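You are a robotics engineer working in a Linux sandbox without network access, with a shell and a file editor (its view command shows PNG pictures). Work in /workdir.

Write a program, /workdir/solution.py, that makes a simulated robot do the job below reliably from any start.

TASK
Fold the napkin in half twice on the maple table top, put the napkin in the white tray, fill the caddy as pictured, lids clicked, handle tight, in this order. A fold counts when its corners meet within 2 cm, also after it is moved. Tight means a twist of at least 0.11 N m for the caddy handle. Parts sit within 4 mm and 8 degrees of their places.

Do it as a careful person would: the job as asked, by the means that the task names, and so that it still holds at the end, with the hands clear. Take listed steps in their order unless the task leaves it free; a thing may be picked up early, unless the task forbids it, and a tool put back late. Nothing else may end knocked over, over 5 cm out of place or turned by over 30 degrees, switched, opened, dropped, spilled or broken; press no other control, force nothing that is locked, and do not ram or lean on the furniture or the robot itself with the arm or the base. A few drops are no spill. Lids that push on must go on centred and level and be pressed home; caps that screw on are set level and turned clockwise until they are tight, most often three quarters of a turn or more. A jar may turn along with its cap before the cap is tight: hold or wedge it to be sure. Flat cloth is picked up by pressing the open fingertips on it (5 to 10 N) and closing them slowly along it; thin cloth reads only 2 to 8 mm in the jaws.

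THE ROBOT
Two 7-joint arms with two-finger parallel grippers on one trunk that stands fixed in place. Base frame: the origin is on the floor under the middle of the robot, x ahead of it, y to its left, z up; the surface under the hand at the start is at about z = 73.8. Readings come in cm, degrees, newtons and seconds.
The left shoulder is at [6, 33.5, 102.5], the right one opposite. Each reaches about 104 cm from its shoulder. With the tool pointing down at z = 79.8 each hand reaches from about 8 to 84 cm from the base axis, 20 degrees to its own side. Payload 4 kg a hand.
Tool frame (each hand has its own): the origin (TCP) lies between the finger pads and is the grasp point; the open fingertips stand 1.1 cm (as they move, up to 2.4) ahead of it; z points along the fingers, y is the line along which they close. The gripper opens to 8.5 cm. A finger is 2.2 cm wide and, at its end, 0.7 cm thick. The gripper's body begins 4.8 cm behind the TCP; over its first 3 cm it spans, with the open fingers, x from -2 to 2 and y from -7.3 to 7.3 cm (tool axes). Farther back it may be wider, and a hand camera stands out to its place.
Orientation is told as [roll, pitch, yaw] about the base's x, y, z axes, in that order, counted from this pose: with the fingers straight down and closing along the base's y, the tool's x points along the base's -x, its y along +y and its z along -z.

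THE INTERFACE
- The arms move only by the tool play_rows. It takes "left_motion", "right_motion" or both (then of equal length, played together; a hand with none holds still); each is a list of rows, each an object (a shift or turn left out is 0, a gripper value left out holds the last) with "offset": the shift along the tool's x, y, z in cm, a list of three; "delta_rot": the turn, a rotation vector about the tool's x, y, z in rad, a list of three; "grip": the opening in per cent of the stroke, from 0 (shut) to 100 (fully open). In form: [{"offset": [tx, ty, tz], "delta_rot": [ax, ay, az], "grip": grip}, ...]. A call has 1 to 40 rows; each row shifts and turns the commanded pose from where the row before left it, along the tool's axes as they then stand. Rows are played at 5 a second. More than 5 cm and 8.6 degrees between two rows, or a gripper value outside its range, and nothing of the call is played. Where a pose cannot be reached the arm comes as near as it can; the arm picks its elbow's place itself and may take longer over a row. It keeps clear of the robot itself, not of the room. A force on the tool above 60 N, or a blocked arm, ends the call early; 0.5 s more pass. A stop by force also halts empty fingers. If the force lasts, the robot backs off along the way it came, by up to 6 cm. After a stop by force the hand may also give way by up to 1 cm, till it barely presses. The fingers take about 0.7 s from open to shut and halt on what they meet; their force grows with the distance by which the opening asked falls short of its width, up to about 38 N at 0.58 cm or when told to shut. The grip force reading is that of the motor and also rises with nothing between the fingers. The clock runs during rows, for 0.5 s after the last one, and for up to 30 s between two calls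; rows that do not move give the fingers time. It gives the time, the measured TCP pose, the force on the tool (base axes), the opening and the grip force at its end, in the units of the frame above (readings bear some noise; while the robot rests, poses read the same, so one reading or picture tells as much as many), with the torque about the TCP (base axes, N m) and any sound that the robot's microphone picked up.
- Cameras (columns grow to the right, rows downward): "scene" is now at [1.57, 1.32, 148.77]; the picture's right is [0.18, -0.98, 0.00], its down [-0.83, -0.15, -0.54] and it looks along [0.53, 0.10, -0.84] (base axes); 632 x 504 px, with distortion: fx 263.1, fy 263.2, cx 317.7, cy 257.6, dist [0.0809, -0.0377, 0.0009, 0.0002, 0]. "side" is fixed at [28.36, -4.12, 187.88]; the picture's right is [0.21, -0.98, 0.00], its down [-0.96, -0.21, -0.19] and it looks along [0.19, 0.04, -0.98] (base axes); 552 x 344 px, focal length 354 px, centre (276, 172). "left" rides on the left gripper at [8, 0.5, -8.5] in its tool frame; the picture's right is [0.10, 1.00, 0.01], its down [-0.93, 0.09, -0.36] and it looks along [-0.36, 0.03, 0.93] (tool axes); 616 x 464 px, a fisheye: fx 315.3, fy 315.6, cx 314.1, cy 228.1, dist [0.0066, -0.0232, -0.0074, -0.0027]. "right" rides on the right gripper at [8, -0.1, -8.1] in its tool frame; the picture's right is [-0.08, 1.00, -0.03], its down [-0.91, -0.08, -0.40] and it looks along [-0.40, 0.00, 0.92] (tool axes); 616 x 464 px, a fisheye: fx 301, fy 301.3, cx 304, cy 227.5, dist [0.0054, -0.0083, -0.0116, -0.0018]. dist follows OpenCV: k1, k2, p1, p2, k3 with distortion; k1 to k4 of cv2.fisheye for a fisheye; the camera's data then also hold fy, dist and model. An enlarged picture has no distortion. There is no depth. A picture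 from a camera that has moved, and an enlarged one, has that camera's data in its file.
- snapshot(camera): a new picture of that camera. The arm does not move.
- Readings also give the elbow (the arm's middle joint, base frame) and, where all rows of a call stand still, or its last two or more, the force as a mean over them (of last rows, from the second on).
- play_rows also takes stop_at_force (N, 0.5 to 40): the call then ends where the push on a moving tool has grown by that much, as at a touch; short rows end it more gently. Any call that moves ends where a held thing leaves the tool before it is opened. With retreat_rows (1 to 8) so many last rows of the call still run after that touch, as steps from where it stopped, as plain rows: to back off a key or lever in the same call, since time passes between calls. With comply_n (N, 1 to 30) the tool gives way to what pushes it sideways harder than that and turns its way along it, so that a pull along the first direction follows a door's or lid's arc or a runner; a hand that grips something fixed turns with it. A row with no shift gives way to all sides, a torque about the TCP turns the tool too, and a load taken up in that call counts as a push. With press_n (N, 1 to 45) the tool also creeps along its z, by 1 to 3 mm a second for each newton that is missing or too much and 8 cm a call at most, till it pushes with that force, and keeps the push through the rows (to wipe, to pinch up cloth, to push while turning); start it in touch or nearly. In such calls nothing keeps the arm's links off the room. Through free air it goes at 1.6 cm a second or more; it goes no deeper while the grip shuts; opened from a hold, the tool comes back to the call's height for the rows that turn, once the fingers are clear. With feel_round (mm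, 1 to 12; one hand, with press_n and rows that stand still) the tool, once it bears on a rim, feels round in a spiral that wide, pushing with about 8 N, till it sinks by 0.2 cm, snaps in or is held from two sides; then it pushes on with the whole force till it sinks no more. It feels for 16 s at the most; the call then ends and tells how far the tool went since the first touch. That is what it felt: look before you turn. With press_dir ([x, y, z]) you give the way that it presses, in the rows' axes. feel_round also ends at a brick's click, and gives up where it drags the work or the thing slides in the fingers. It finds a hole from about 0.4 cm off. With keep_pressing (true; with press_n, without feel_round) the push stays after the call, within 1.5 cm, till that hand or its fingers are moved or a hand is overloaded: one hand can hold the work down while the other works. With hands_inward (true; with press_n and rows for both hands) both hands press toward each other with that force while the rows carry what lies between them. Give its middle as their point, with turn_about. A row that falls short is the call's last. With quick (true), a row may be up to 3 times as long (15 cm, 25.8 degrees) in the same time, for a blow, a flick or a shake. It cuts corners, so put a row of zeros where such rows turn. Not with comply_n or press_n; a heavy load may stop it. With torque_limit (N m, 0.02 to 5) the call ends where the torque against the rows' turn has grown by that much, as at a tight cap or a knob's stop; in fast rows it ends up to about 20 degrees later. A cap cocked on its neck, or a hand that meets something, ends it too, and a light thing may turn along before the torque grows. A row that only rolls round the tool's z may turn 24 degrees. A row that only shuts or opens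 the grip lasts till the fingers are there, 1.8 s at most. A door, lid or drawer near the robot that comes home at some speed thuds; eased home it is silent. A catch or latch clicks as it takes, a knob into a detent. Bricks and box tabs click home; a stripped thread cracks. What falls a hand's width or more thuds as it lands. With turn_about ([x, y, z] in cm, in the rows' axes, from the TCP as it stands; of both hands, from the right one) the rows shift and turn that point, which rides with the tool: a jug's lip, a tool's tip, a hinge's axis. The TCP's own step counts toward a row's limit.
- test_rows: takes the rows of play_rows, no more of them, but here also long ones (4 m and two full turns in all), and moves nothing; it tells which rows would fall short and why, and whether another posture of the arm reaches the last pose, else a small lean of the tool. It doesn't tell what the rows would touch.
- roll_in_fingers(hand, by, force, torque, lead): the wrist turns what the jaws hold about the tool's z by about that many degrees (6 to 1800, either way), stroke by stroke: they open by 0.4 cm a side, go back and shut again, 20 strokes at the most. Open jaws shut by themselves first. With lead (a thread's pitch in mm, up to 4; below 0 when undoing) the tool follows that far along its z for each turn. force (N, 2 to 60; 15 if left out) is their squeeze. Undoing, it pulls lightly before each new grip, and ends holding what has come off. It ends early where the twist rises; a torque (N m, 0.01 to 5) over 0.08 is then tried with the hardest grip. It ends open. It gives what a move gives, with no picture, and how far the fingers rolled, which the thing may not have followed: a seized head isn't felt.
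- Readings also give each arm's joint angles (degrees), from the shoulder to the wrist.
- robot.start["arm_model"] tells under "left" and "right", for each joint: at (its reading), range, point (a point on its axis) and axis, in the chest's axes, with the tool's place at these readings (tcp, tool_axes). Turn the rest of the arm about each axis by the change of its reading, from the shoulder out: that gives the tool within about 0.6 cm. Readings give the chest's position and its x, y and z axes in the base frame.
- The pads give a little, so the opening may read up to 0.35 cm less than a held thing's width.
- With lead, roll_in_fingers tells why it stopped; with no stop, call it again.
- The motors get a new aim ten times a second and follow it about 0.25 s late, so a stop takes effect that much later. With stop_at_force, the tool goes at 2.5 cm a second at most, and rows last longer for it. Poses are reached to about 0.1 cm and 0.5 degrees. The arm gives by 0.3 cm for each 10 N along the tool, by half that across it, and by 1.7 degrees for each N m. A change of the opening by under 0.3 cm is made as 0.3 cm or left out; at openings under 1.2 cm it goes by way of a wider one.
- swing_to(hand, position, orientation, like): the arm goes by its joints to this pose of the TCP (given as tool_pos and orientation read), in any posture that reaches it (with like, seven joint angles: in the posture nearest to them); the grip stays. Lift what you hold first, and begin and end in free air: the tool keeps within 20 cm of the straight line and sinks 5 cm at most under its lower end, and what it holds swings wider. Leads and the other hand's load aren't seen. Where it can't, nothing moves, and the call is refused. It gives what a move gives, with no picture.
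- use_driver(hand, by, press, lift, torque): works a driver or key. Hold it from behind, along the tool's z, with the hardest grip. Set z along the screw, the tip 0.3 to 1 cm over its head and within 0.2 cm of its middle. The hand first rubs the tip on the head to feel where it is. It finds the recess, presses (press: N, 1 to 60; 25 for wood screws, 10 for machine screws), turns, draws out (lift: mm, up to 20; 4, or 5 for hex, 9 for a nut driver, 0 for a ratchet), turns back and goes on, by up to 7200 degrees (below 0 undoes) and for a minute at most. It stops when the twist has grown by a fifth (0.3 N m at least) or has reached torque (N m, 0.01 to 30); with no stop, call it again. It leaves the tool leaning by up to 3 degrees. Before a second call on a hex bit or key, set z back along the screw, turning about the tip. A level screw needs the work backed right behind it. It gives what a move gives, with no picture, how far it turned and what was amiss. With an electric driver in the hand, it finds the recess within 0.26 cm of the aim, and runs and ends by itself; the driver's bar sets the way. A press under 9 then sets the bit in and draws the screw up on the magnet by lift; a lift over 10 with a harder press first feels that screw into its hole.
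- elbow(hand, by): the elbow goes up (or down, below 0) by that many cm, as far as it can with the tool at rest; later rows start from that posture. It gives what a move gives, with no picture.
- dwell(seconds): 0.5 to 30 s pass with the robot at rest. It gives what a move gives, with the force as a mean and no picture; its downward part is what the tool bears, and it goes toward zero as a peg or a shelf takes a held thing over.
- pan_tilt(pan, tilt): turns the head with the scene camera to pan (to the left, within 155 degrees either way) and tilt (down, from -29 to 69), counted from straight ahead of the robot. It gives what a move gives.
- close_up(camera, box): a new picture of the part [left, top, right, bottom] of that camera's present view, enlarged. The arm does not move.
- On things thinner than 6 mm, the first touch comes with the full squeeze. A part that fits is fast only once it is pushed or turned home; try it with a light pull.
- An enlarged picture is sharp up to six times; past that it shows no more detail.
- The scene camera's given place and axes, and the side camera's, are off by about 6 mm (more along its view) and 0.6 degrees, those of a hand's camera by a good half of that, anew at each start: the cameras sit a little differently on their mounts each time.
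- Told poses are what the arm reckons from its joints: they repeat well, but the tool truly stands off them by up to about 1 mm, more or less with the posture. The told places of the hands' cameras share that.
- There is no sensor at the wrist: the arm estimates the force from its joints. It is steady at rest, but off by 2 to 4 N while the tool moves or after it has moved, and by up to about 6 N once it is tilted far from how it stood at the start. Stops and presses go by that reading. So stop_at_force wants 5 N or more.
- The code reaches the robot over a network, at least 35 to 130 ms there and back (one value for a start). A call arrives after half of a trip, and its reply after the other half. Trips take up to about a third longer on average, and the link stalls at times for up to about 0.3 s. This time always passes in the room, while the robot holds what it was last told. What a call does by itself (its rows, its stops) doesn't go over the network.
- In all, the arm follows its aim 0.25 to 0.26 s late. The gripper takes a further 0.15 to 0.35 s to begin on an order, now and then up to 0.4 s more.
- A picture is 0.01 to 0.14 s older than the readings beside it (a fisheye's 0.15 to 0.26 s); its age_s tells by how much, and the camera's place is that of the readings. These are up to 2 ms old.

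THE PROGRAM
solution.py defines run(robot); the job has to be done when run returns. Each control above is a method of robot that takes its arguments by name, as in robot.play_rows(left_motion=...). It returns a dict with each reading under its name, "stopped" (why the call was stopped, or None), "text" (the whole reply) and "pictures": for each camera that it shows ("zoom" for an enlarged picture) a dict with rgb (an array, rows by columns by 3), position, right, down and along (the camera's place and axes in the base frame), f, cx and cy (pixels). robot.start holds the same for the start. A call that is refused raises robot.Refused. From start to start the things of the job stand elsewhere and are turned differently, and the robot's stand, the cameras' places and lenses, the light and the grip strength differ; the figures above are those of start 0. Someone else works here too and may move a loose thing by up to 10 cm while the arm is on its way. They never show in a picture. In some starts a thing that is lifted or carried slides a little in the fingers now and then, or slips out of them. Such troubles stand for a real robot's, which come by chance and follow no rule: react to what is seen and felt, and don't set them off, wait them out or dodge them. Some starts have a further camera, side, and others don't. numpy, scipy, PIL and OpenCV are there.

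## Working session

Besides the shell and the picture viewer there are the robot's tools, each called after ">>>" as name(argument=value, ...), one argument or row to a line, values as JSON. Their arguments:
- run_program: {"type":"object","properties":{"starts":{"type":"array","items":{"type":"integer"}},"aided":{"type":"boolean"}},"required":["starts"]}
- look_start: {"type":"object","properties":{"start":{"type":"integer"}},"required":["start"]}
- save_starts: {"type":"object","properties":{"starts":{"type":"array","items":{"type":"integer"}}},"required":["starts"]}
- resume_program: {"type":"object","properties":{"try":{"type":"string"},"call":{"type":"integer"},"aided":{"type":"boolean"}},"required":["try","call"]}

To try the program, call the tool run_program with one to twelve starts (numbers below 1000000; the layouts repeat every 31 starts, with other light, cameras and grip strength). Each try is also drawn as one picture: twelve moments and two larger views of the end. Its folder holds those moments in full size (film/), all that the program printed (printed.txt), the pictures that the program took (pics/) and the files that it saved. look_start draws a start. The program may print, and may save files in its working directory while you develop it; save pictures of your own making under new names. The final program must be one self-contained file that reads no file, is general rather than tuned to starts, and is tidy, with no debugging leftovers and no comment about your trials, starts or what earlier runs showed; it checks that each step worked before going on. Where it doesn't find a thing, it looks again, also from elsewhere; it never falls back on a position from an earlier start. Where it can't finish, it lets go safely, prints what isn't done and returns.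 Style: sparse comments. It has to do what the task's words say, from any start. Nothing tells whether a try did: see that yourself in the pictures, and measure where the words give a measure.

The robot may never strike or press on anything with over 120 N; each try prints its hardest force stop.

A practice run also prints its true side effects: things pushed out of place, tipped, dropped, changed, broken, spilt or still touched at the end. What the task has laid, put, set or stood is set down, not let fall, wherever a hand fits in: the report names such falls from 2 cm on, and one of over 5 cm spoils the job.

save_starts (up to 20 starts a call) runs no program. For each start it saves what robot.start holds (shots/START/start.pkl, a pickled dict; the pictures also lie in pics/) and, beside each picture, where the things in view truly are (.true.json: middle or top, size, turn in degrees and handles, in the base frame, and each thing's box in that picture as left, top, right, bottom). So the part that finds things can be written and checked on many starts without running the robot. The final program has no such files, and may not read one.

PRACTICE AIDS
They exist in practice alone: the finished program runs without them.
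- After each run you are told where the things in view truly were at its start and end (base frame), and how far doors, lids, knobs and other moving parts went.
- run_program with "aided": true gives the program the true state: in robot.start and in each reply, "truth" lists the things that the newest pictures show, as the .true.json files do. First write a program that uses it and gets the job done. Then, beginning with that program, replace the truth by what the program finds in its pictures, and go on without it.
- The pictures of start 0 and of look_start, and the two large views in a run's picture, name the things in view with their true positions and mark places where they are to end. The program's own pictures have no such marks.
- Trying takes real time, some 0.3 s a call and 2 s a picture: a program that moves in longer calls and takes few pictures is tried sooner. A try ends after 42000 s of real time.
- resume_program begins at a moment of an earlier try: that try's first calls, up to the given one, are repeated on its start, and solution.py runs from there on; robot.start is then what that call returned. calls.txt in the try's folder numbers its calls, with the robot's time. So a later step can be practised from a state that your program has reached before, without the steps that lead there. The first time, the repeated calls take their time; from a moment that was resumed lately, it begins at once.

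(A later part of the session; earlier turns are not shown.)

```bash
cd /workdir && cat src/i_napkin.py
```

```text
TRAIL = 13.
SKEW, OVERHANG, BITE, SCOOP_GAP, STRIP_WIDTH = 9., 2.9, 2.3, 6., 15.7
ARCH = [(0.02, 4), (0.08, 7.3), (0.17, 10), (0.29, 11.8), (0.42, 12.5), (0.55, 12), (0.68, 9), (0.8, 5.8), (0.91, 3), (1, 1.4)]

Pinch = collections.namedtuple('Pinch', 'xy closing gap force anchored')
Hold = collections.namedtuple('Hold', 'worth pinch inward')
Takeup = collections.namedtuple('Takeup', 'cost pinches stances')
Station = collections.namedtuple('Station', 'xy height yaw span pitch tilt')


class Missed(Trouble):
    """A pinch came up empty."""


class Slipped(Trouble):
    """A hand lost the cloth."""


def crowding(arms, options, gaps, apart=15):
    """A cost for each pairing of the two arms' stances, for hands or forearms that come too near each other."""
    hands, forearms = [], []
    for arm, stances, gap in zip(arms, options, gaps):
        hands.append(np.array([pos + hand_balls(gap)[:, :3] @ R.T for _, pos, R in stances]))
        forearms.append(np.array([np.linspace(arm.shoulder, pos - WRIST * R[:, 2], 16) for _, pos, R in stances]))
    hands, forearms = (np.linalg.norm(a[:, None, :, None] - b[None, :, None], axis=-1) for a, b in (hands, forearms))
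    radii = hand_balls(0)[:, 3]
    return 30 * np.maximum(0, 3 - (hands - radii - radii[:, None]).min((2, 3))) + 12 * np.maximum(0, apart - forearms.min((2, 3)))


def holds_cloth(arm):
    return 0.08 <= arm.gap < 2.5


def closing_rows(arm, pinch):
    """Rows that close the fingers slowly; an anchored pinch leaves the finger on its closing side in place."""
    count = max(1, int(arm.gap / 0.5))
    step = arm.axes.T @ at(way(pinch.closing), 0) * pinch.anchored * arm.gap / 2 / count
    gaps = np.linspace(min(arm.gap, STROKE), 0, count + 1)[1:]
    rows = [{'grip': 100 * gap / STROKE, 'offset': (step * bool(i) + [0.01 * (-1) ** i, 0, 0]).tolist()}
            for i, gap in enumerate([*gaps, 0.])]
    return [{}, *rows, {'grip': 0}]


def extend(tracks, goals, speed):
    """Add equally many poses to each arm's track, up to its goal."""
    count = max(len(arm.path(*goal, tracks[arm][-1], speed)) for arm, goal in goals.items())
    for arm, goal in goals.items():
        tracks[arm] += arm.path(*goal, tracks[arm][-1], rows=count)


class Draper:
    """Pinches the cloth with one hand or both, carries it and lays it down.

    A station gives the point between the hands, the way they face, their distance, their forward lean
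    and how much higher the left one is.
    """

    def __init__(self, site):
        self.site, self.bot = site, site.bot
        self.held, self.steady = {}, []
        self.station = None

    def pinch_stances(self, arm, pinch, spin, goal):
        site = self.site
        yaws, leans = tilted([pinch.closing + 90, pinch.closing - 90], range(-50, 51, 5))
        points = at(pinch.xy, site.table.z) + np.outer(1.1 * np.abs(tool(yaws, leans)[:, 2, 0]), UP)
        stances = []
        for cost, pos, R in site.stances(arm, points, tip_reach(pinch.gap), yaws, leans, pinch.gap, ['napkin']):
            roll = arm.roll_of(pos, R) + spin - wrap(arm.bearing(goal, turn(UP, spin) @ R) - arm.bearing(pos, R))
            stances.append(Stance(cost + 3 * max(0, abs(roll) - 135) + 2 * max(0, norm(goal - arm.shoulder[:2]) - 55), pos, R))
        return stances

    def plan(self, pinches, goal, spin=0.):
        """The best stances for these hands' pinches. Two hands are to end side by side at the goal, one turned by spin."""
        arms = self.bot.arms
        if all(arm in pinches or arm in self.held for arm in arms):
            left, right = (pinches[arm].xy if arm in pinches else arm.tip[:2] for arm in arms)
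            spin = wrap(self.site.table.yaw + 90 - heading(left - right))
        options = [self.pinch_stances(arm, pinches[arm], spin, goal) if arm in pinches else [Stance(0, arm.pos, arm.axes)]
                   for arm in arms]
        costs = np.add.outer(*([stance.cost for stance in stances] for stances in options))
        costs += crowding(arms, options, [pinches.get(arm, arm).gap for arm in arms])
        best = np.unravel_index(costs.argmin(), costs.shape)
        return Takeup(costs.min() + 2 * max(0, abs(spin) - 95) * (len(pinches) + len(self.held) - 1), pinches,
                      {arm: stances[i] for arm, stances, i in zip(arms, options, best) if arm in pinches})

    def pleat(self, plan):
        """Press the fingertips on the cloth and close them slowly."""
        site = self.site
        for arm, (_, pos, R) in plan.stances.items():
            aside = 3 * arm.side * site.table.leftward * (len(plan.stances) - 1)
            site.travel(arm, arm.within_reach(pos + at(aside, 9), R), R, plan.pinches[arm].gap)
        for height in (6, 0.5):
            self.bot.move_both({arm: (pos + height * UP, R) for arm, (_, pos, R) in plan.stances.items()}, speed=1.5)
        force = max(pinch.force for pinch in plan.pinches.values())
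        for _ in range(5):
            if not self.bot.play({arm: closing_rows(arm, pinch) for arm, pinch in plan.pinches.items()}, press_n=force):
                break

    def pinch(self, plan, facing=None):
        self.pleat(plan)
        self.hold(plan, facing)

    def hold(self, plan, facing=None):
        log('pinched', round(plan.cost), [(arm.name, self.site.table.local(p.xy).round(1).tolist(), arm.gap) for arm, p in plan.pinches.items()])  # DEV
        if not all(holds_cloth(arm) for arm in plan.stances):
            self.let_go(plan.stances)
            raise Missed('the fingers did not catch the napkin')
        self.steady = list(self.held)
        self.take_station([*self.held, *plan.stances], facing)
        self.held.update({arm: turn(UP, -self.station.yaw) @ arm.axes for arm in plan.stances})

    def take_station(self, arms, facing):
        tips = np.array([arm.tip for arm in self.bot.arms if arm in arms]) - self.site.table.z * UP
        middle, across = tips.mean(0), tips[0] - tips[-1]
        yaw = heading(across) - 90 if len(tips) == 2 else facing
        self.station = Station(middle[:2], middle[2], yaw, norm(across[:2]), 0., across[2])

    def check_hold(self):
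        empty = [arm for arm in self.held if not holds_cloth(arm)]
        if empty:
            log('slipped', [arm.name for arm in empty])  # DEV
            self.let_go(empty)
            raise Slipped('the napkin slipped out of the fingers')

    def pose(self, arm, station):
        site = self.site
        xy = station.xy + arm.side * station.span / 2 * way(station.yaw + 90)
        posts = site.posts(['napkin'])
        below = posts[np.linalg.norm(posts[:, :2] - xy, axis=1) < posts[:, 2] + 1.8, 3]
        height = max([station.height + arm.side * station.tilt / 2, *below + 1.2])
        pitches = np.arange(-60, 62, 2)
        yaw = site.table.yaw if arm in self.steady else station.yaw
        poses = [yaw_and_lean(turn(UP, yaw) @ turn([0, -1, 0], pitch) @ self.held[arm]) for pitch in pitches]
        stances = site.stances(arm, at(xy, site.level(height)), tip_reach(0), *map(np.array, zip(*poses)), 0, ['napkin'])
        return stances[np.argmin([s.cost for s in stances] + 1.5 * np.abs(pitches - station.pitch))][1:]

    def carry(self, *changes, speed=2.5):
        """Pass through stations, each given by what differs from the one before."""
        poses = {arm: [(arm.pos, arm.axes)] for arm in self.held}
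        for change in changes:
            start, end = self.station, self.station._replace(**change)
            end = end._replace(yaw=start.yaw + wrap(end.yaw - start.yaw))
            legs = int(abs(end.yaw - start.yaw) / 15) + 1
            for share in np.arange(1, legs + 1) / legs:
                self.station = Station(*(a + share * (b - a) for a, b in zip(start, end)))
                extend(poses, {arm: self.pose(arm, self.station) for arm in self.held}, speed)
        self.follow(poses)

    def follow(self, poses):
        for _ in range(4):
            if not self.bot.play({arm: arm.rows(track[1:] or track) for arm, track in poses.items()}):
                break
            self.check_hold()
            done = np.argmin(sum(np.array([norm(pos - arm.pos) for pos, _ in track]) for arm, track in poses.items()))
            poses = {arm: track[done:] for arm, track in poses.items()}
        self.check_hold()
        log('carried', [(arm.name, round(norm(arm.pos - t[-1][0]), 1), round(angle_between(arm.axes, t[-1][1]))) for arm, t in poses.items()]) if any(norm(arm.pos - t[-1][0]) > 1.5 for arm, t in poses.items()) else 0  # DEV
        if any(norm(arm.pos - track[-1][0]) > 5 for arm, track in poses.items()):
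            self.take_station(self.held, self.station.yaw)
            raise Trouble('the arms cannot carry the napkin that way')

    def stretch(self, most):
        """Draw the left hand away until the resting right hand feels the cloth pull."""
        left, right = self.bot.arms
        apart, rest = unit(left.tip - right.tip), right.force
        for _ in range(10):
            pull, left_over = (right.force - rest) @ apart, most - norm(left.tip - right.tip)
            if pull > 0.6 or left_over < 0.2:
                break
            if left_over > 3:
                left.shift(apart * left_over, speed=0.3, stop_at_force=5)
            else:
                left.shift(apart * 0.3)
        log('stretched %.1f -> %.1f pull %.1f' % (self.station.span, norm(left.tip - right.tip), pull), _)  # DEV
        if pull > 2:
            left.shift(apart * (1 - pull) / 12)
        self.station = self.station._replace(xy=(left.tip + right.tip)[:2] / 2, span=norm((left.tip - right.tip)[:2]))

    def hang(self, side, length, depth=-5):
        """Lift the cloth and let it hang down before the table's front edge."""
        table, start = self.site.table, self.station
        low = max(start.height, 4 + abs(start.tilt) / 2)
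        swung = bool(self.steady) * 0.6 * wrap(table.yaw - start.yaw)
        self.carry(dict(height=low, span=max(0, start.span - 0.3)), speed=1)
        self.carry(dict(height=max(low, length / 2), yaw=start.yaw + swung, tilt=0.7 * start.tilt),
                   dict(height=length, yaw=table.yaw, xy=table.spot(12, side), tilt=0),
                   dict(height=length + 1, xy=table.spot(depth, side)))

    def drag_in(self, side, depth, height, skew=0.):
        """Draw the hanging cloth over the table's edge, which keeps its end from folding under."""
        table = self.site.table
        self.carry(dict(xy=table.spot(-5, side), height=5))
        self.carry(dict(xy=table.spot(0, side), height=4.5, pitch=-10),
                   dict(xy=table.spot(6, side + 0.03 * skew), height=height + 1, pitch=-25, yaw=table.yaw + skew / 2),
                   dict(xy=table.spot(depth, side + 0.14 * skew), height=height, pitch=-30, yaw=table.yaw + skew),
                   speed=1.5)

    def let_go(self, arms, ahead=0.):
        arms = list(arms)
        self.held = {arm: axes for arm, axes in self.held.items() if arm not in arms}
        self.bot.play({arm: [{'grip': min(100, 35 + 12 * arm.gap)}, {}] for arm in arms})
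        for step, speed in ((at(ahead * way(self.station.yaw if ahead else 0), 2), 1), (8 * UP, 2.5)):
            self.bot.move_both({arm: (arm.within_reach(arm.pos + step, arm.axes), None) for arm in arms}, speed=speed)
        self.site.park(*arms)
        if self.held:
            self.take_station(self.held, self.station.yaw)

    def lay_down(self, ahead=2.5):
        self.carry(dict(height=1.5), speed=1.5)
        self.let_go(self.held, ahead)

    def slide(self, middle, spread, stops):
        """Press the open fingertips on the folded cloth and slide it through these places and turns."""
        site, options = self.site, []
        yaws, leans = tilted([spread + 90, spread - 90], range(-30, 31, 5))
        for arm in self.bot.arms:
            legs = [site.stances(arm, at(xy, site.level(0.9)), tip_reach(SCOOP_GAP), yaws + spin,
                                 leans @ turn(UP, -spin)[:2, :2], SCOOP_GAP, ['napkin']) for xy, spin in [(middle, 0), *stops]]
            for stances in zip(*legs):
                rolls = [arm.roll_of(pos, R) for _, pos, R in stances]
                options.append((sum(stance.cost for stance in stances) + 300 * (np.abs(np.diff(rolls)).max() > 180), arm, stances))
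        cost, arm, ((_, pos, R), *stances) = min(options, key=lambda option: option[0])
        log('slide', arm.name, round(cost))  # DEV
        site.travel(arm, arm.within_reach(pos + 5 * UP, R), R, SCOOP_GAP)
        arm.move(pos, R, speed=1)
        tracks = {arm: [(pos, R)]}
        for stance in stances:
            extend(tracks, {arm: stance[1:]}, 0.8)
        arm.play([{}] * 3 + arm.rows(tracks[arm]) + [{}], press_n=5)
        arm.move(arm.within_reach(arm.pos + 6 * UP, arm.axes), speed=1.5)


class Overhang:
    """Corners of the folded napkin that hang over the table's edge, where a hand can take them all by their faces.

    Places on the cloth are told from these corners: along the hem that runs by the table's edge, and across it.
    """

    def __init__(self, draper, arm, corner, facing):
        self.draper, self.site, self.bot = draper, draper.site, draper.bot
        self.arm, self.corner, self.yaw = arm, corner, facing - 90 * arm.side
        self.frame = np.array([way(self.yaw), way(facing)])

    def stance(self):
        """The pose that has the lower finger beneath the corners."""
        arm, table = self.arm, self.site.table
        start = self.corner + BITE * self.frame[0]
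        spot = start - self.frame[1] * (table.local(start)[0] + 1.8) / (self.frame[1] @ table.inward)
        splay, lean, roll = np.array(list(itertools.product(range(0, 21, 5), range(55, 81, 5), range(0, 31, 10)))).T
        headings = self.yaw + arm.side * splay
        yaws, leans = headings - arm.side * (90 + roll), (way(headings) * lean).T
        points = at(spot, table.z - 2.8) + arm.side * SCOOP_GAP / 2 * tool(yaws, leans)[..., 1]
        stances = self.site.stances(arm, points, tip_reach(SCOOP_GAP), yaws, leans, SCOOP_GAP, ['napkin'])
        return min((stance._replace(cost=stance.cost + 0.3 * turned) for stance, turned in zip(stances, splay + roll)),
                   key=lambda stance: stance.cost)

    def cramp(self, length):
        """A cost for things that stand where cloth of this length would lie."""
        spots = self.corner + list(itertools.product(np.linspace(0, length, 17), range(0, 17, 2))) @ self.frame
        room = self.site.room(np.c_[spots, np.full(len(spots), self.site.table.z)], 0., ['napkin'])
        return 25 * max(0, 2.5 - room.min())

    def take(self):
        arm, site = self.arm, self.site
        _, pos, R = self.stance()
        before = pos - at(6 * unit(R[:2, 2]), 0)
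        poses = site.route(arm, before, R, SCOOP_GAP)
        arm.play(arm.rows(poses[:len(poses) // 2 + 1], SCOOP_GAP))
        arm.raise_elbow()
        site.travel(arm, before, R, SCOOP_GAP)
        arm.move(pos, R, speed=1, stop_at_force=10)
        arm.move(pos + at(-0.3 * site.table.inward, 3), R, speed=0.7)
< truncated lines 276-417 >
..."""The parts that lie in the napkin's way."""
        table, limit = self.site.table, self.lane() - NAPKIN / 2 - 4
        return [name for name, part in self.site.parts.items()
                if any(depth < 40 and side > limit for depth, side in table.local(part_posts(name[0], part.xy, part.yaw)))]

    def put_aside(self, name):
        table, limit = self.site.table, self.lane() - NAPKIN / 2 - (7 if name[0] == 'shaker' else 5)

        def wanted(spots):
            side = table.local(spots)[:, 1]
            return -20 * np.maximum(0, side - limit) - 0.05 * side

        xy, yaw = self.picker.free_spot(name, wanted)
        self.picker.move(name, xy, [yaw, yaw + 180] if name == HANDLE else None)

    def clear_lane(self):
        """Move the parts aside that can be gripped; true when none is left in the way or hidden."""
        site, picker = self.site, self.picker
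        for _ in range(12):
            costs = {name: min(grip.cost for grip in picker.grips(name, site.parts[name])) for name in self.strays()}
            log('strays', {title(n): round(c) for n, c in costs.items()}) if costs else 0  # DEV
            if not costs or min(costs.values()) > 70:
                break
            picker.persist(self.put_aside, min(costs, key=costs.get))
        return not self.strays() and (len(site.parts) == 2 * len(WELLS) + 1 or len(self.hidden) < 8)

    def is_free(self, spots):
        site = self.site
        return ((site.room(np.c_[spots, np.full(len(spots), site.table.z)], 0., ['napkin']) > 0.8)
                & ~site.in_tray(spots, 0.) & (site.table.local(spots)[:, 0] > 1.8))

    def tips(self):
        """Pinches across the cloth's outermost points, the thinnest being worth the most."""
        cloth, tips = self.site.cloth, []
        spots = cloth.footprint()[::5]
        free = spots[self.is_free(spots)]
        for end in free[np.unique(np.argmax(free @ way(np.arange(0, 360, 15)), axis=0))] if len(free) else []:
            xy = free[np.linalg.norm(free - end, axis=1) < 5.5].mean(0)
            area = 5 * cloth.cell ** 2 * np.sum(np.linalg.norm(spots - end, axis=1) < 6)
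            if all(norm(xy - other.pinch.xy) > 1 for other in tips):
                tips.append(Hold(35 - area, Pinch(xy, heading(end - xy) + 90, 5.4, 14, False), heading(xy - end)))
        return tips

    def hem_holds(self):
        border = self.site.cloth.border
        plainness = ndimage.minimum_filter1d(border.plainness, 3, mode='wrap')
        return [Hold(30 * plain - 5, Pinch(xy + 0.85 * way(yaw + 90), yaw, 5.6, 14, False), yaw + 90)
                for xy, yaw, plain in zip(border.xy, border.yaw, plainness) if plain > 0.55]

    def corner_hold(self, corner, edge):
        """A pinch on one of a corner's hems, far enough from the corner to leave that uncreased."""
        border, toward = self.site.cloth.border, corner.yaw + 90 * edge
        xy = corner.xy + 3.6 * way(toward) + 0.85 * way(corner.yaw + 90 * (1 - edge))
        plainness = border.plainness[np.linalg.norm(border.xy - xy - 0.5 * way(toward), axis=1).argmin()]
        return Hold(20 + 60 * plainness, Pinch(xy, toward, 4.7, 14, True), corner.yaw + 45)

    def holds(self, holder):
        """Where to pinch next: best at a corner next to the one that is held, else at the cloth's trailing end."""
        holds = self.tips() + self.hem_holds()
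        for corner, edge in itertools.product(self.site.cloth.corners, (0, 1)):
            hold = self.corner_hold(corner, edge)
            if holder and 18 < norm(holder.tip - at(corner.xy, self.site.table.z)) < 33:
                askew = abs(wrap(heading(holder.tip[:2] - corner.xy) - corner.yaw - 90 * (1 - edge)))
                hold = hold._replace(worth=hold.worth + np.interp(askew, [20, 45], [60, 0]))
            holds.append(hold)
        spots = np.reshape([hold.pinch.xy for hold in holds], (-1, 2))
        flaws = sum(40 * (np.linalg.norm(spots - miss, axis=1) < 2.5) for miss in self.misses) + 300 * ~self.is_free(spots)
        if holder:
            flaws = flaws + 2.5 * self.site.table.local(spots)[:, 0] + np.abs(np.linalg.norm(spots - holder.tip[:2], axis=1) - 27)
        return sorted((hold._replace(worth=hold.worth - flaw) for hold, flaw in zip(holds, flaws)), key=lambda hold: -hold.worth)

    def plan(self, left, right):
        return self.draper.plan(dict(zip(self.site.bot.arms, (left, right))), self.site.table.spot(8, self.lane()))

    def take_corner(self):
        """Pinch the napkin with a free hand."""
        site, draper, goal = self.site, self.draper, self.site.table.spot(8, self.lane())
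        holder, self.misses = next(iter(draper.held), None), []
        for force in (14, 17, 17, 17):
            options = []
            for hold, arm in itertools.product(self.holds(holder), [holder.other] if holder else site.bot.arms):
                if all(-hold.worth < option[0] for option in options):
                    facing = site.table.yaw + np.clip(wrap(hold.inward + 90 * arm.side - site.table.yaw), -90, 90)
                    plan = draper.plan({arm: hold.pinch._replace(force=force)}, goal, site.table.yaw - facing)
                    options.append((plan.cost - hold.worth, arm, plan, facing))
            cost, arm, plan, facing = min(options, key=lambda option: option[0], default=[np.inf] * 4)
            if cost > 250:
                break
            log('take', round(cost), plan.pinches[arm][2:])  # DEV
            if holder and not self.misses:
                draper.carry(dict(xy=draper.station.xy + 2.5 * unit(plan.pinches[arm].xy - draper.station.xy)))
            try:
                return draper.pinch(plan, facing)
            except Missed:
                self.misses.append(plan.pinches[arm].xy)
                self.glance() if holder else self.look()
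        raise Trouble('the napkin offers no hold')

    def take_hem(self):
        """Pinch two neighbouring corners at once, where they lie free."""
        if self.site.cloth.near_corners():
            first, second = self.site.cloth.near_corners()
            pinches = [self.corner_hold(first, 1).pinch, self.corner_hold(second, 0).pinch]
            plan = min(self.plan(*pinches), self.plan(*pinches[::-1]), key=lambda plan: plan.cost)
            if plan.cost < 120 and self.is_free(np.array([pinch.xy for pinch in pinches])).all():
                with contextlib.suppress(Missed):
                    self.draper.pinch(plan)
        return bool(self.draper.held)

    def draw_in(self, side, depth, height):
        """Pull the napkin on along the lane until all of it is on the table."""
        table = self.site.table
        for _ in range(5):
            self.glance()
            tail = table.local(self.site.cloth.spots)[:, 0].min()
            if tail > 2.5:
                break
            pull = 4 - tail if tail > 1 else 5
            depth, height = min(depth + pull, 31), height + max(0, depth + pull - 31) / 0.7
            self.draper.carry(dict(xy=table.spot(depth, side), height=height), speed=1.5)

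    def trail(self, first, last):
        """Let the napkin hang from one hand and lay its lower end out along the lane."""
        table, lane = self.site.table, self.lane()
        self.draper.hang(lane + first, 44, 3)
        self.draper.carry(dict(xy=table.spot(14, lane + 0.6 * first + 0.4 * last), height=30),
                          dict(xy=table.spot(30, lane + last), height=22, pitch=-10), speed=2)
        self.draw_in(lane + last, 30, 22)

    def drape(self):
        """Let the napkin hang taut between both hands and lay it out along the lane."""
        draper, lane = self.draper, self.lane()
        draper.hang(lane - 14 + draper.station.span / 2, 33)
        draper.stretch(31)
        draper.drag_in(lane, 28, 3)
        self.draw_in(lane, 28, 3)

    def shift_aside(self):
        """Lay the napkin out lengthwise, off the parts that it hides or crowds."""
        site, table, lane = self.site, self.site.table, self.lane()
        avoid = np.vstack([self.hidden] + [site.parts[name].xy for name in self.strays()] * 100)

        def covers(sides):
            start, end = table.spot(4, lane + sides[0]), table.spot(33, lane + sides[1])
            return np.sum(np.abs((avoid - start) @ perp(unit(end - start))) < 9)

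        self.take_corner()
        self.trail(*min(itertools.product((0, -9, 9), (11, 0, -10)), key=covers))
        self.draper.lay_down()

    def open_up(self):
        """Pass the napkin from hand to hand, each taking its trailing corner, until it hangs open."""
        draper = self.draper
        if not self.take_hem():
            self.take_corner()
        for turns_left in range(5, -1, -1):
            if len(draper.held) == 2:
                with contextlib.suppress(Slipped):
                    self.drape()
            if len(draper.held) == 1:
                self.trail(*next(iter(draper.held)).side * np.array([-4, 7]))
            if not draper.held or not turns_left or len(draper.held) == 2 and self.site.cloth.near_corners():
                break
            if len(draper.held) == 2:
                draper.let_go(list(draper.held)[:1])
            self.take_corner()
        if draper.held:
            draper.lay_down()

    def first_crease(self):
        """Where to take the napkin by its midline, if it lies flat."""
        cloth, options = self.site.cloth, []
        corners = cloth.near_corners() if cloth.area > 0.74 * NAPKIN ** 2 else ()
        ends = [[(inset, *cloth.locate(corner, np.array([inset, NAPKIN / 2])[::order])) for inset in (3, 4, 6)]
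                for corner, order in zip(corners, (1, -1))]
        for (inset_a, a, clear_a), (inset_b, b, clear_b) in [*itertools.product(*ends), *itertools.product(*ends[::-1])] if ends else []:
            if min(clear_a, clear_b) > 0.35 and abs(norm(a - b) + inset_a + inset_b - NAPKIN) < 2:
                plan = self.plan(*(Pinch(xy, heading(a - b) + 90, 4.6, 14, False) for xy in (a, b)))
                options.append((plan.cost + 5 * (abs(inset_a - 4) + abs(inset_b - 4)) - 40 * (clear_a + clear_b), plan))
        log('creases', [[round(e[2], 2) for e in end] for end in ends], sorted(round(o[0]) for o in options)[:2]) if ends else 0  # DEV
        return min((option for option in options if option[0] < 160), key=lambda option: option[0], default=(0, None))[1]

    def place_for(self, kind, arms):
        """Where along the table's edge one of these hands best takes overhanging corners."""
        table, lane = self.site.table, self.lane()
        places = [kind(self.draper, arm, table.spot(-OVERHANG, lane + arm.side * side), table.yaw + arm.side * SKEW)
                  for arm in arms for side in range(4, 29, 2)]
        costs = [place.cost() + 0.3 * abs(table.local(place.corner)[1] - lane) for place in places]
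        log('places', lane, np.round(costs))  # DEV
        return places[np.argmin(costs)]

    def packet(self, length, facing):
        """Look at the folded napkin. Plies that do not meet make it larger than it should be."""
        self.look()
        packet = self.site.cloth.packet(facing)
        log('packet', self.site.table.local(packet.hem).round(1).tolist(), np.round(packet[2:], 2))  # DEV
        if not (-1.2 < packet.length - length < 1.6 and 15 < packet.depth < 17.6 and packet.area > 0.92 * packet.length * packet.depth):
            raise Trouble('the corners of the folded napkin do not meet')
        return packet

    def fold_once(self, hold, place):
        """Lift the cloth by its midline, so that the halves fall together, and draw it back onto the table."""
        draper, table = self.draper, self.site.table
        depth, side = table.local(place.corner + (NAPKIN / 2, 14.1) @ place.frame)
        skew = place.arm.side * SKEW
        draper.pinch(hold)
        draper.hang(side - 0.14 * skew, 16.5)
        draper.stretch(draper.station.span + 2.5)
        hanging(self.site)  # DEV
        draper.drag_in(side - 0.14 * skew, depth, 1.5, skew)
        draper.lay_down()
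        return self.packet(NAPKIN, table.yaw)

    def fold_again(self, strip, place):
        order = slice(None, None, place.arm.side)
        amiss = (place.corner - strip.hem[order][0]) @ place.frame[1]
        if not -0.4 < amiss < 0.8:
            middle = strip.hem.mean(0) + 7.5 * way(strip.yaw)
            self.draper.slide(middle, strip.yaw + 90, [(middle + (amiss + 0.3 * np.sign(amiss)) * place.frame[1], 0)])
            strip = self.packet(NAPKIN, strip.yaw)
        corner, target = strip.hem[order]
        Turner(self.draper, place.arm, corner, strip.yaw).turn_over(target)
        return self.packet(NAPKIN / 2, strip.yaw)

    def into_tray(self, square, turned):
        """Slide the napkin's corners over the table's edge, turned so that they come to lie on the left, and tow it."""
        site, table = self.site, self.site.table
        place = self.place_for(Tower, [site.bot.left])
        middle, spin = square.hem.mean(0) + 8 * way(square.yaw), wrap(table.yaw + SKEW - square.yaw) + turned
        stops = [(table.spot(10, self.lane()), spin / 2)] * bool(turned) + [(place.corner + (8, 7.8) @ place.frame, spin)]
        self.draper.slide(middle, square.yaw, stops)
        square = self.packet(NAPKIN / 2, table.yaw)
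        Tower(self.draper, place.arm, square.hem[0], square.yaw).tow()
        self.packet(NAPKIN / 2, table.yaw)
        if site.in_tray(site.cloth.spots, 0.).mean() < 0.97:
            raise Trouble('the napkin hangs over the rim of the tray')

    def fold_away(self):
        hold = self.spread()
        place = self.place_for(Turner, self.site.bot.arms)
        square = self.fold_again(self.fold_once(hold, place), place)
        self.into_tray(square, -90 * (place.arm.side > 0))

    def look(self):
        self.site.survey()
        self.hidden = self.hidden[self.site.cloth.read(self.site.cloth.mask, self.hidden) > 0.5]
        snapshot(self.site)  # DEV

    def glance(self):
        self.site.look_at_cloth(self.site.table.spot(17, self.lane()))
        snapshot(self.site)  # DEV

    def spread(self):
        """Open the napkin up until it lies flat; gives the hold for the first fold."""
        for _ in range(4):
            is_clear = self.clear_lane()
            plan = self.first_crease()
            if plan:
                return plan
            try:
                self.open_up() if is_clear else self.shift_aside()
            except Trouble as trouble:
                log(trouble)  # DEV
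                self.put_back()
            self.look()
        raise Trouble('the napkin does not come to lie flat')

    def put_back(self):
        """After a mishap: lay down what is still held."""
        draper = self.draper
        if len(draper.held) == 2:
            draper.let_go([min(draper.held, key=lambda arm: arm.tip[2])])
        if draper.held:
            with contextlib.suppress(Slipped):
                self.trail(0, 0)
                draper.lay_down()
```

```bash
cd /workdir && sed -n 274,420p src/i_napkin.py
```

```text
        arm.move(pos, R, speed=1, stop_at_force=10)
        arm.move(pos + at(-0.3 * site.table.inward, 3), R, speed=0.7)
        gaps = np.linspace(SCOOP_GAP, 0, 9)
        poses = [(arm.pos - R @ [0, arm.side * (SCOOP_GAP - gap) / 2, tip_reach(gap) - tip_reach(SCOOP_GAP)], R) for gap in gaps]
        arm.play(arm.rows(poses, [*gaps[1:], 0]) + [{'grip': 0}])
        if not holds_cloth(arm):
            self.release([arm])
            raise Missed('the fingers did not catch the overhanging corners')

    def release(self, arms):
        """Draw the fingers off the cloth's end, which then falls forward."""
        self.draper.held = {}
        self.bot.play({arm: [{'grip': min(100, 15 + 12 * arm.gap)}] for arm in arms})
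        tracks = {arm: arm.path(arm.within_reach(arm.pos - 4 * arm.axes[:, 2], arm.axes), rows=6) for arm in arms}
        self.bot.play({arm: arm.rows(track, np.linspace(2, 4.5, 6)) for arm, track in tracks.items()})
        self.bot.move_both({arm: (arm.within_reach(arm.pos + 6 * UP, arm.axes), None) for arm in arms})


class Turner(Overhang):
    """Turns the overhanging end of the once folded napkin over onto the other end."""

    def cost(self):
        ends = {self.arm: (NAPKIN - 3, 1), self.arm.other: (NAPKIN - 4, STRIP_WIDTH)}
        far = sum(max(0, norm(self.corner + end @ self.frame - arm.shoulder[:2]) - 66) for arm, end in ends.items())
        return self.stance().cost + self.crease_hold().cost + self.cramp(NAPKIN) + 2 * far

    def crease_hold(self):
        pinch = Pinch(self.corner + (1.75, STRIP_WIDTH - 0.8) @ self.frame, self.yaw, 4.7, 10, True)
        return self.draper.plan({self.arm.other: pinch}, pinch.xy + 26 * self.frame[0])

    def carry(self, goals):
        """Move both hands' fingertips over an arch to their goals, leaning back more and more."""
        site, arms = self.site, self.bot.arms
        tracks = {arm: [(arm.pos, arm.axes)] for arm in arms}
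        tweaks = np.array(list(itertools.product(range(-15, 16, 5), repeat=2)))
        for share, height in ARCH:
            options, costs = [], []
            for arm in arms:
                yaw, lean = yaw_and_lean(arm.axes)
                tip = at(arm.tip[:2] + share * (goals[arm] - arm.tip[:2]), site.level(height))
                yaws = np.full(len(tweaks), yaw + min(1, 2 * share) * wrap(self.yaw + 90 - yaw, 180))
                lean = lean + share * ((-25, 15 * (arm is self.arm)) @ self.frame - lean)
                leans = yaw_and_lean(tracks[arm][-1][1])[1] + tweaks
                options.append(site.stances(arm, tip, tip_reach(0), yaws, leans, 3 * share, ['napkin'], lean))
                costs.append([stance.cost for stance in options[-1]])
            costs = np.add.outer(*costs) + crowding(arms, options, (0, 0), 0)
            best = np.unravel_index(costs.argmin(), costs.shape)
            extend(tracks, {arm: stances[i][1:] for arm, stances, i in zip(arms, options, best)}, 1.8)
        log('arc', round(costs.min()), [(self.frame @ yaw_and_lean(t[-1][1])[1]).round().tolist() for t in tracks.values()])  # DEV
        self.draper.follow(tracks)

    def turn_over(self, target):
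        arm, other = self.arm, self.arm.other
        self.take()
        bites = {arm: (-3.2, (arm.tip[:2] - self.corner) @ self.frame[1] + 0.4), other: (-3.5, STRIP_WIDTH - 0.8)}
        arm.shift(at(0.8 * self.frame[1], 0.8))
        try:
            self.draper.pleat(self.crease_hold())
            corners(self.site, 'held')  # DEV
            self.draper.held = dict.fromkeys(self.bot.arms, TOOL_DOWN)
            self.draper.check_hold()
            self.carry({hand: target + bite @ self.frame for hand, bite in bites.items()})
            corners(self.site, 'over')  # DEV
        finally:
            self.release([hand for hand in self.bot.arms if hand.gap < 2.5])


class Tower(Overhang):
    """Tows the twice folded napkin by its four corners over the rim into the tray."""

    def cost(self):
        return self.stance().cost + self.cramp(NAPKIN / 2)

    def landing(self, end, facing):
        """The cost of ending there with the napkin facing that way, and the best way for the hand to face."""
        (yaw, lean), options = yaw_and_lean(self.arm.axes), []
        for turned in range(0, 91, 15):
            spin = facing + turned - 135 - heading(lean) - 90
            leans = np.outer(np.arange(-30, 46, 5), way(heading(lean) + spin))
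            stance = self.site.stance(self.arm, at(end, self.site.level(1.8)), tip_reach(0), np.full(len(leans), yaw + spin),
                                      leans, 3., ['napkin'], leans[-1])
            options.append((stance.cost + 0.3 * abs(turned - 20), turned))
        return min(options)

    def track(self):
        """The stations that leave the trailing napkin square in the tray."""
        site, tray, tracks = self.site, self.site.tray, []
        start, facing = self.arm.tip[:2], self.yaw - 135
        lead = 11.1 - (self.corner - start) @ way(facing)
        for way_in in tray.yaw + np.arange(45, 360, 90):
            end = tray.xy + lead * way(way_in)
            cost, turned = self.landing(end, way_in)
            for aside, run_up in itertools.product(range(-40, 41, 10), (4, 8, 14, 20)):
                via, tail = tray.xy - run_up * way(way_in + aside), start - TRAIL * way(facing)
                spots, yaws = np.vstack([np.linspace(start, via, 12)[1:], np.linspace(via, end, 12)[1:]]), []
                for xy in spots:
                    tail = xy - TRAIL * unit(xy - tail)
                    yaws.append(facing + wrap(heading(xy - tail) - facing))
                middles = np.c_[spots - lead * way(yaws).T, np.full(len(spots), site.table.z)]
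                room = min(site.room(middles, 0., ['napkin', 'tray']).min(), site.table.local(middles)[:, 0].min() + 5)
                turns = wrap(np.diff([facing, heading(via - start), heading(end - via)]))
                flaws = (3 * abs(wrap(yaws[-1] - way_in)) + np.sum(turns ** 2) / 300 + 3 * max(0, abs(turns[0]) - 95)
                         + 8 * max(0, 12 - room) + 2 * max(0, norm(via - self.arm.shoulder[:2]) - 72))
                tracks.append((cost + flaws, spots, yaws + np.linspace(0, turned, len(yaws)) - facing))
        cost, spots, spins = min(tracks, key=lambda track: track[0])
        log('track', round(cost), site.table.local(spots[[0, 10, -1]]).round().tolist(), spins[[10, -1]].round())  # DEV
        return [dict(xy=xy, yaw=self.draper.station.yaw + spin, height=5, pitch=-45) for xy, spin in zip(spots, spins)]

    def tow(self):
        arm, draper = self.arm, self.draper
        self.take()
        corners(self.site, 'taken')  # DEV
        yaw, lean = yaw_and_lean(arm.axes)
        draper.take_station([arm], heading(-lean))
        draper.station = draper.station._replace(pitch=-norm(lean))
        draper.held, draper.steady = {arm: tool(yaw - draper.station.yaw)}, []
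        try:
            track = self.track()
            draper.carry(dict(xy=draper.station.xy + self.frame[1] - self.frame[0], height=3), speed=1)
            draper.carry(*track[:-3], speed=1.5)
            draper.carry(track[-1] | dict(height=1.8), speed=1)
        finally:
            self.release([arm])


class Folder:
    """Spreads the napkin, folds it twice and lays it in the tray."""

    def __init__(self, picker):
        self.picker, self.site, self.draper = picker, picker.site, Draper(picker.site)
        self.hidden = self.site.cloth.spots[::40]
        self.misses = []

    def lane(self):
        """How far from the table's end the spread napkin best fits between the caddy and the tray."""
        site, table = self.site, self.site.table
        posts = site.posts(['napkin', *site.parts])
        depth, side = table.local(posts).T
        middles = np.arange(table.local(site.caddy.xy)[1], table.local(site.tray.xy)[1], 0.5)
        overlap = np.maximum(0, NAPKIN / 2 + 2.5 + posts[:, 2] - np.abs(side - middles[:, None]))
        return middles[np.argmin((overlap * np.interp(depth, [18, 24, 34, 40], [2, 0.8, 0.6, 0])).max(1) - 0.001 * middles)]

    def strays(self):
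        """The parts that lie in the napkin's way."""
        table, limit = self.site.table, self.lane() - NAPKIN / 2 - 4
        return [name for name, part in self.site.parts.items()
                if any(depth < 40 and side > limit for depth, side in table.local(part_posts(name[0], part.xy, part.yaw)))]
```

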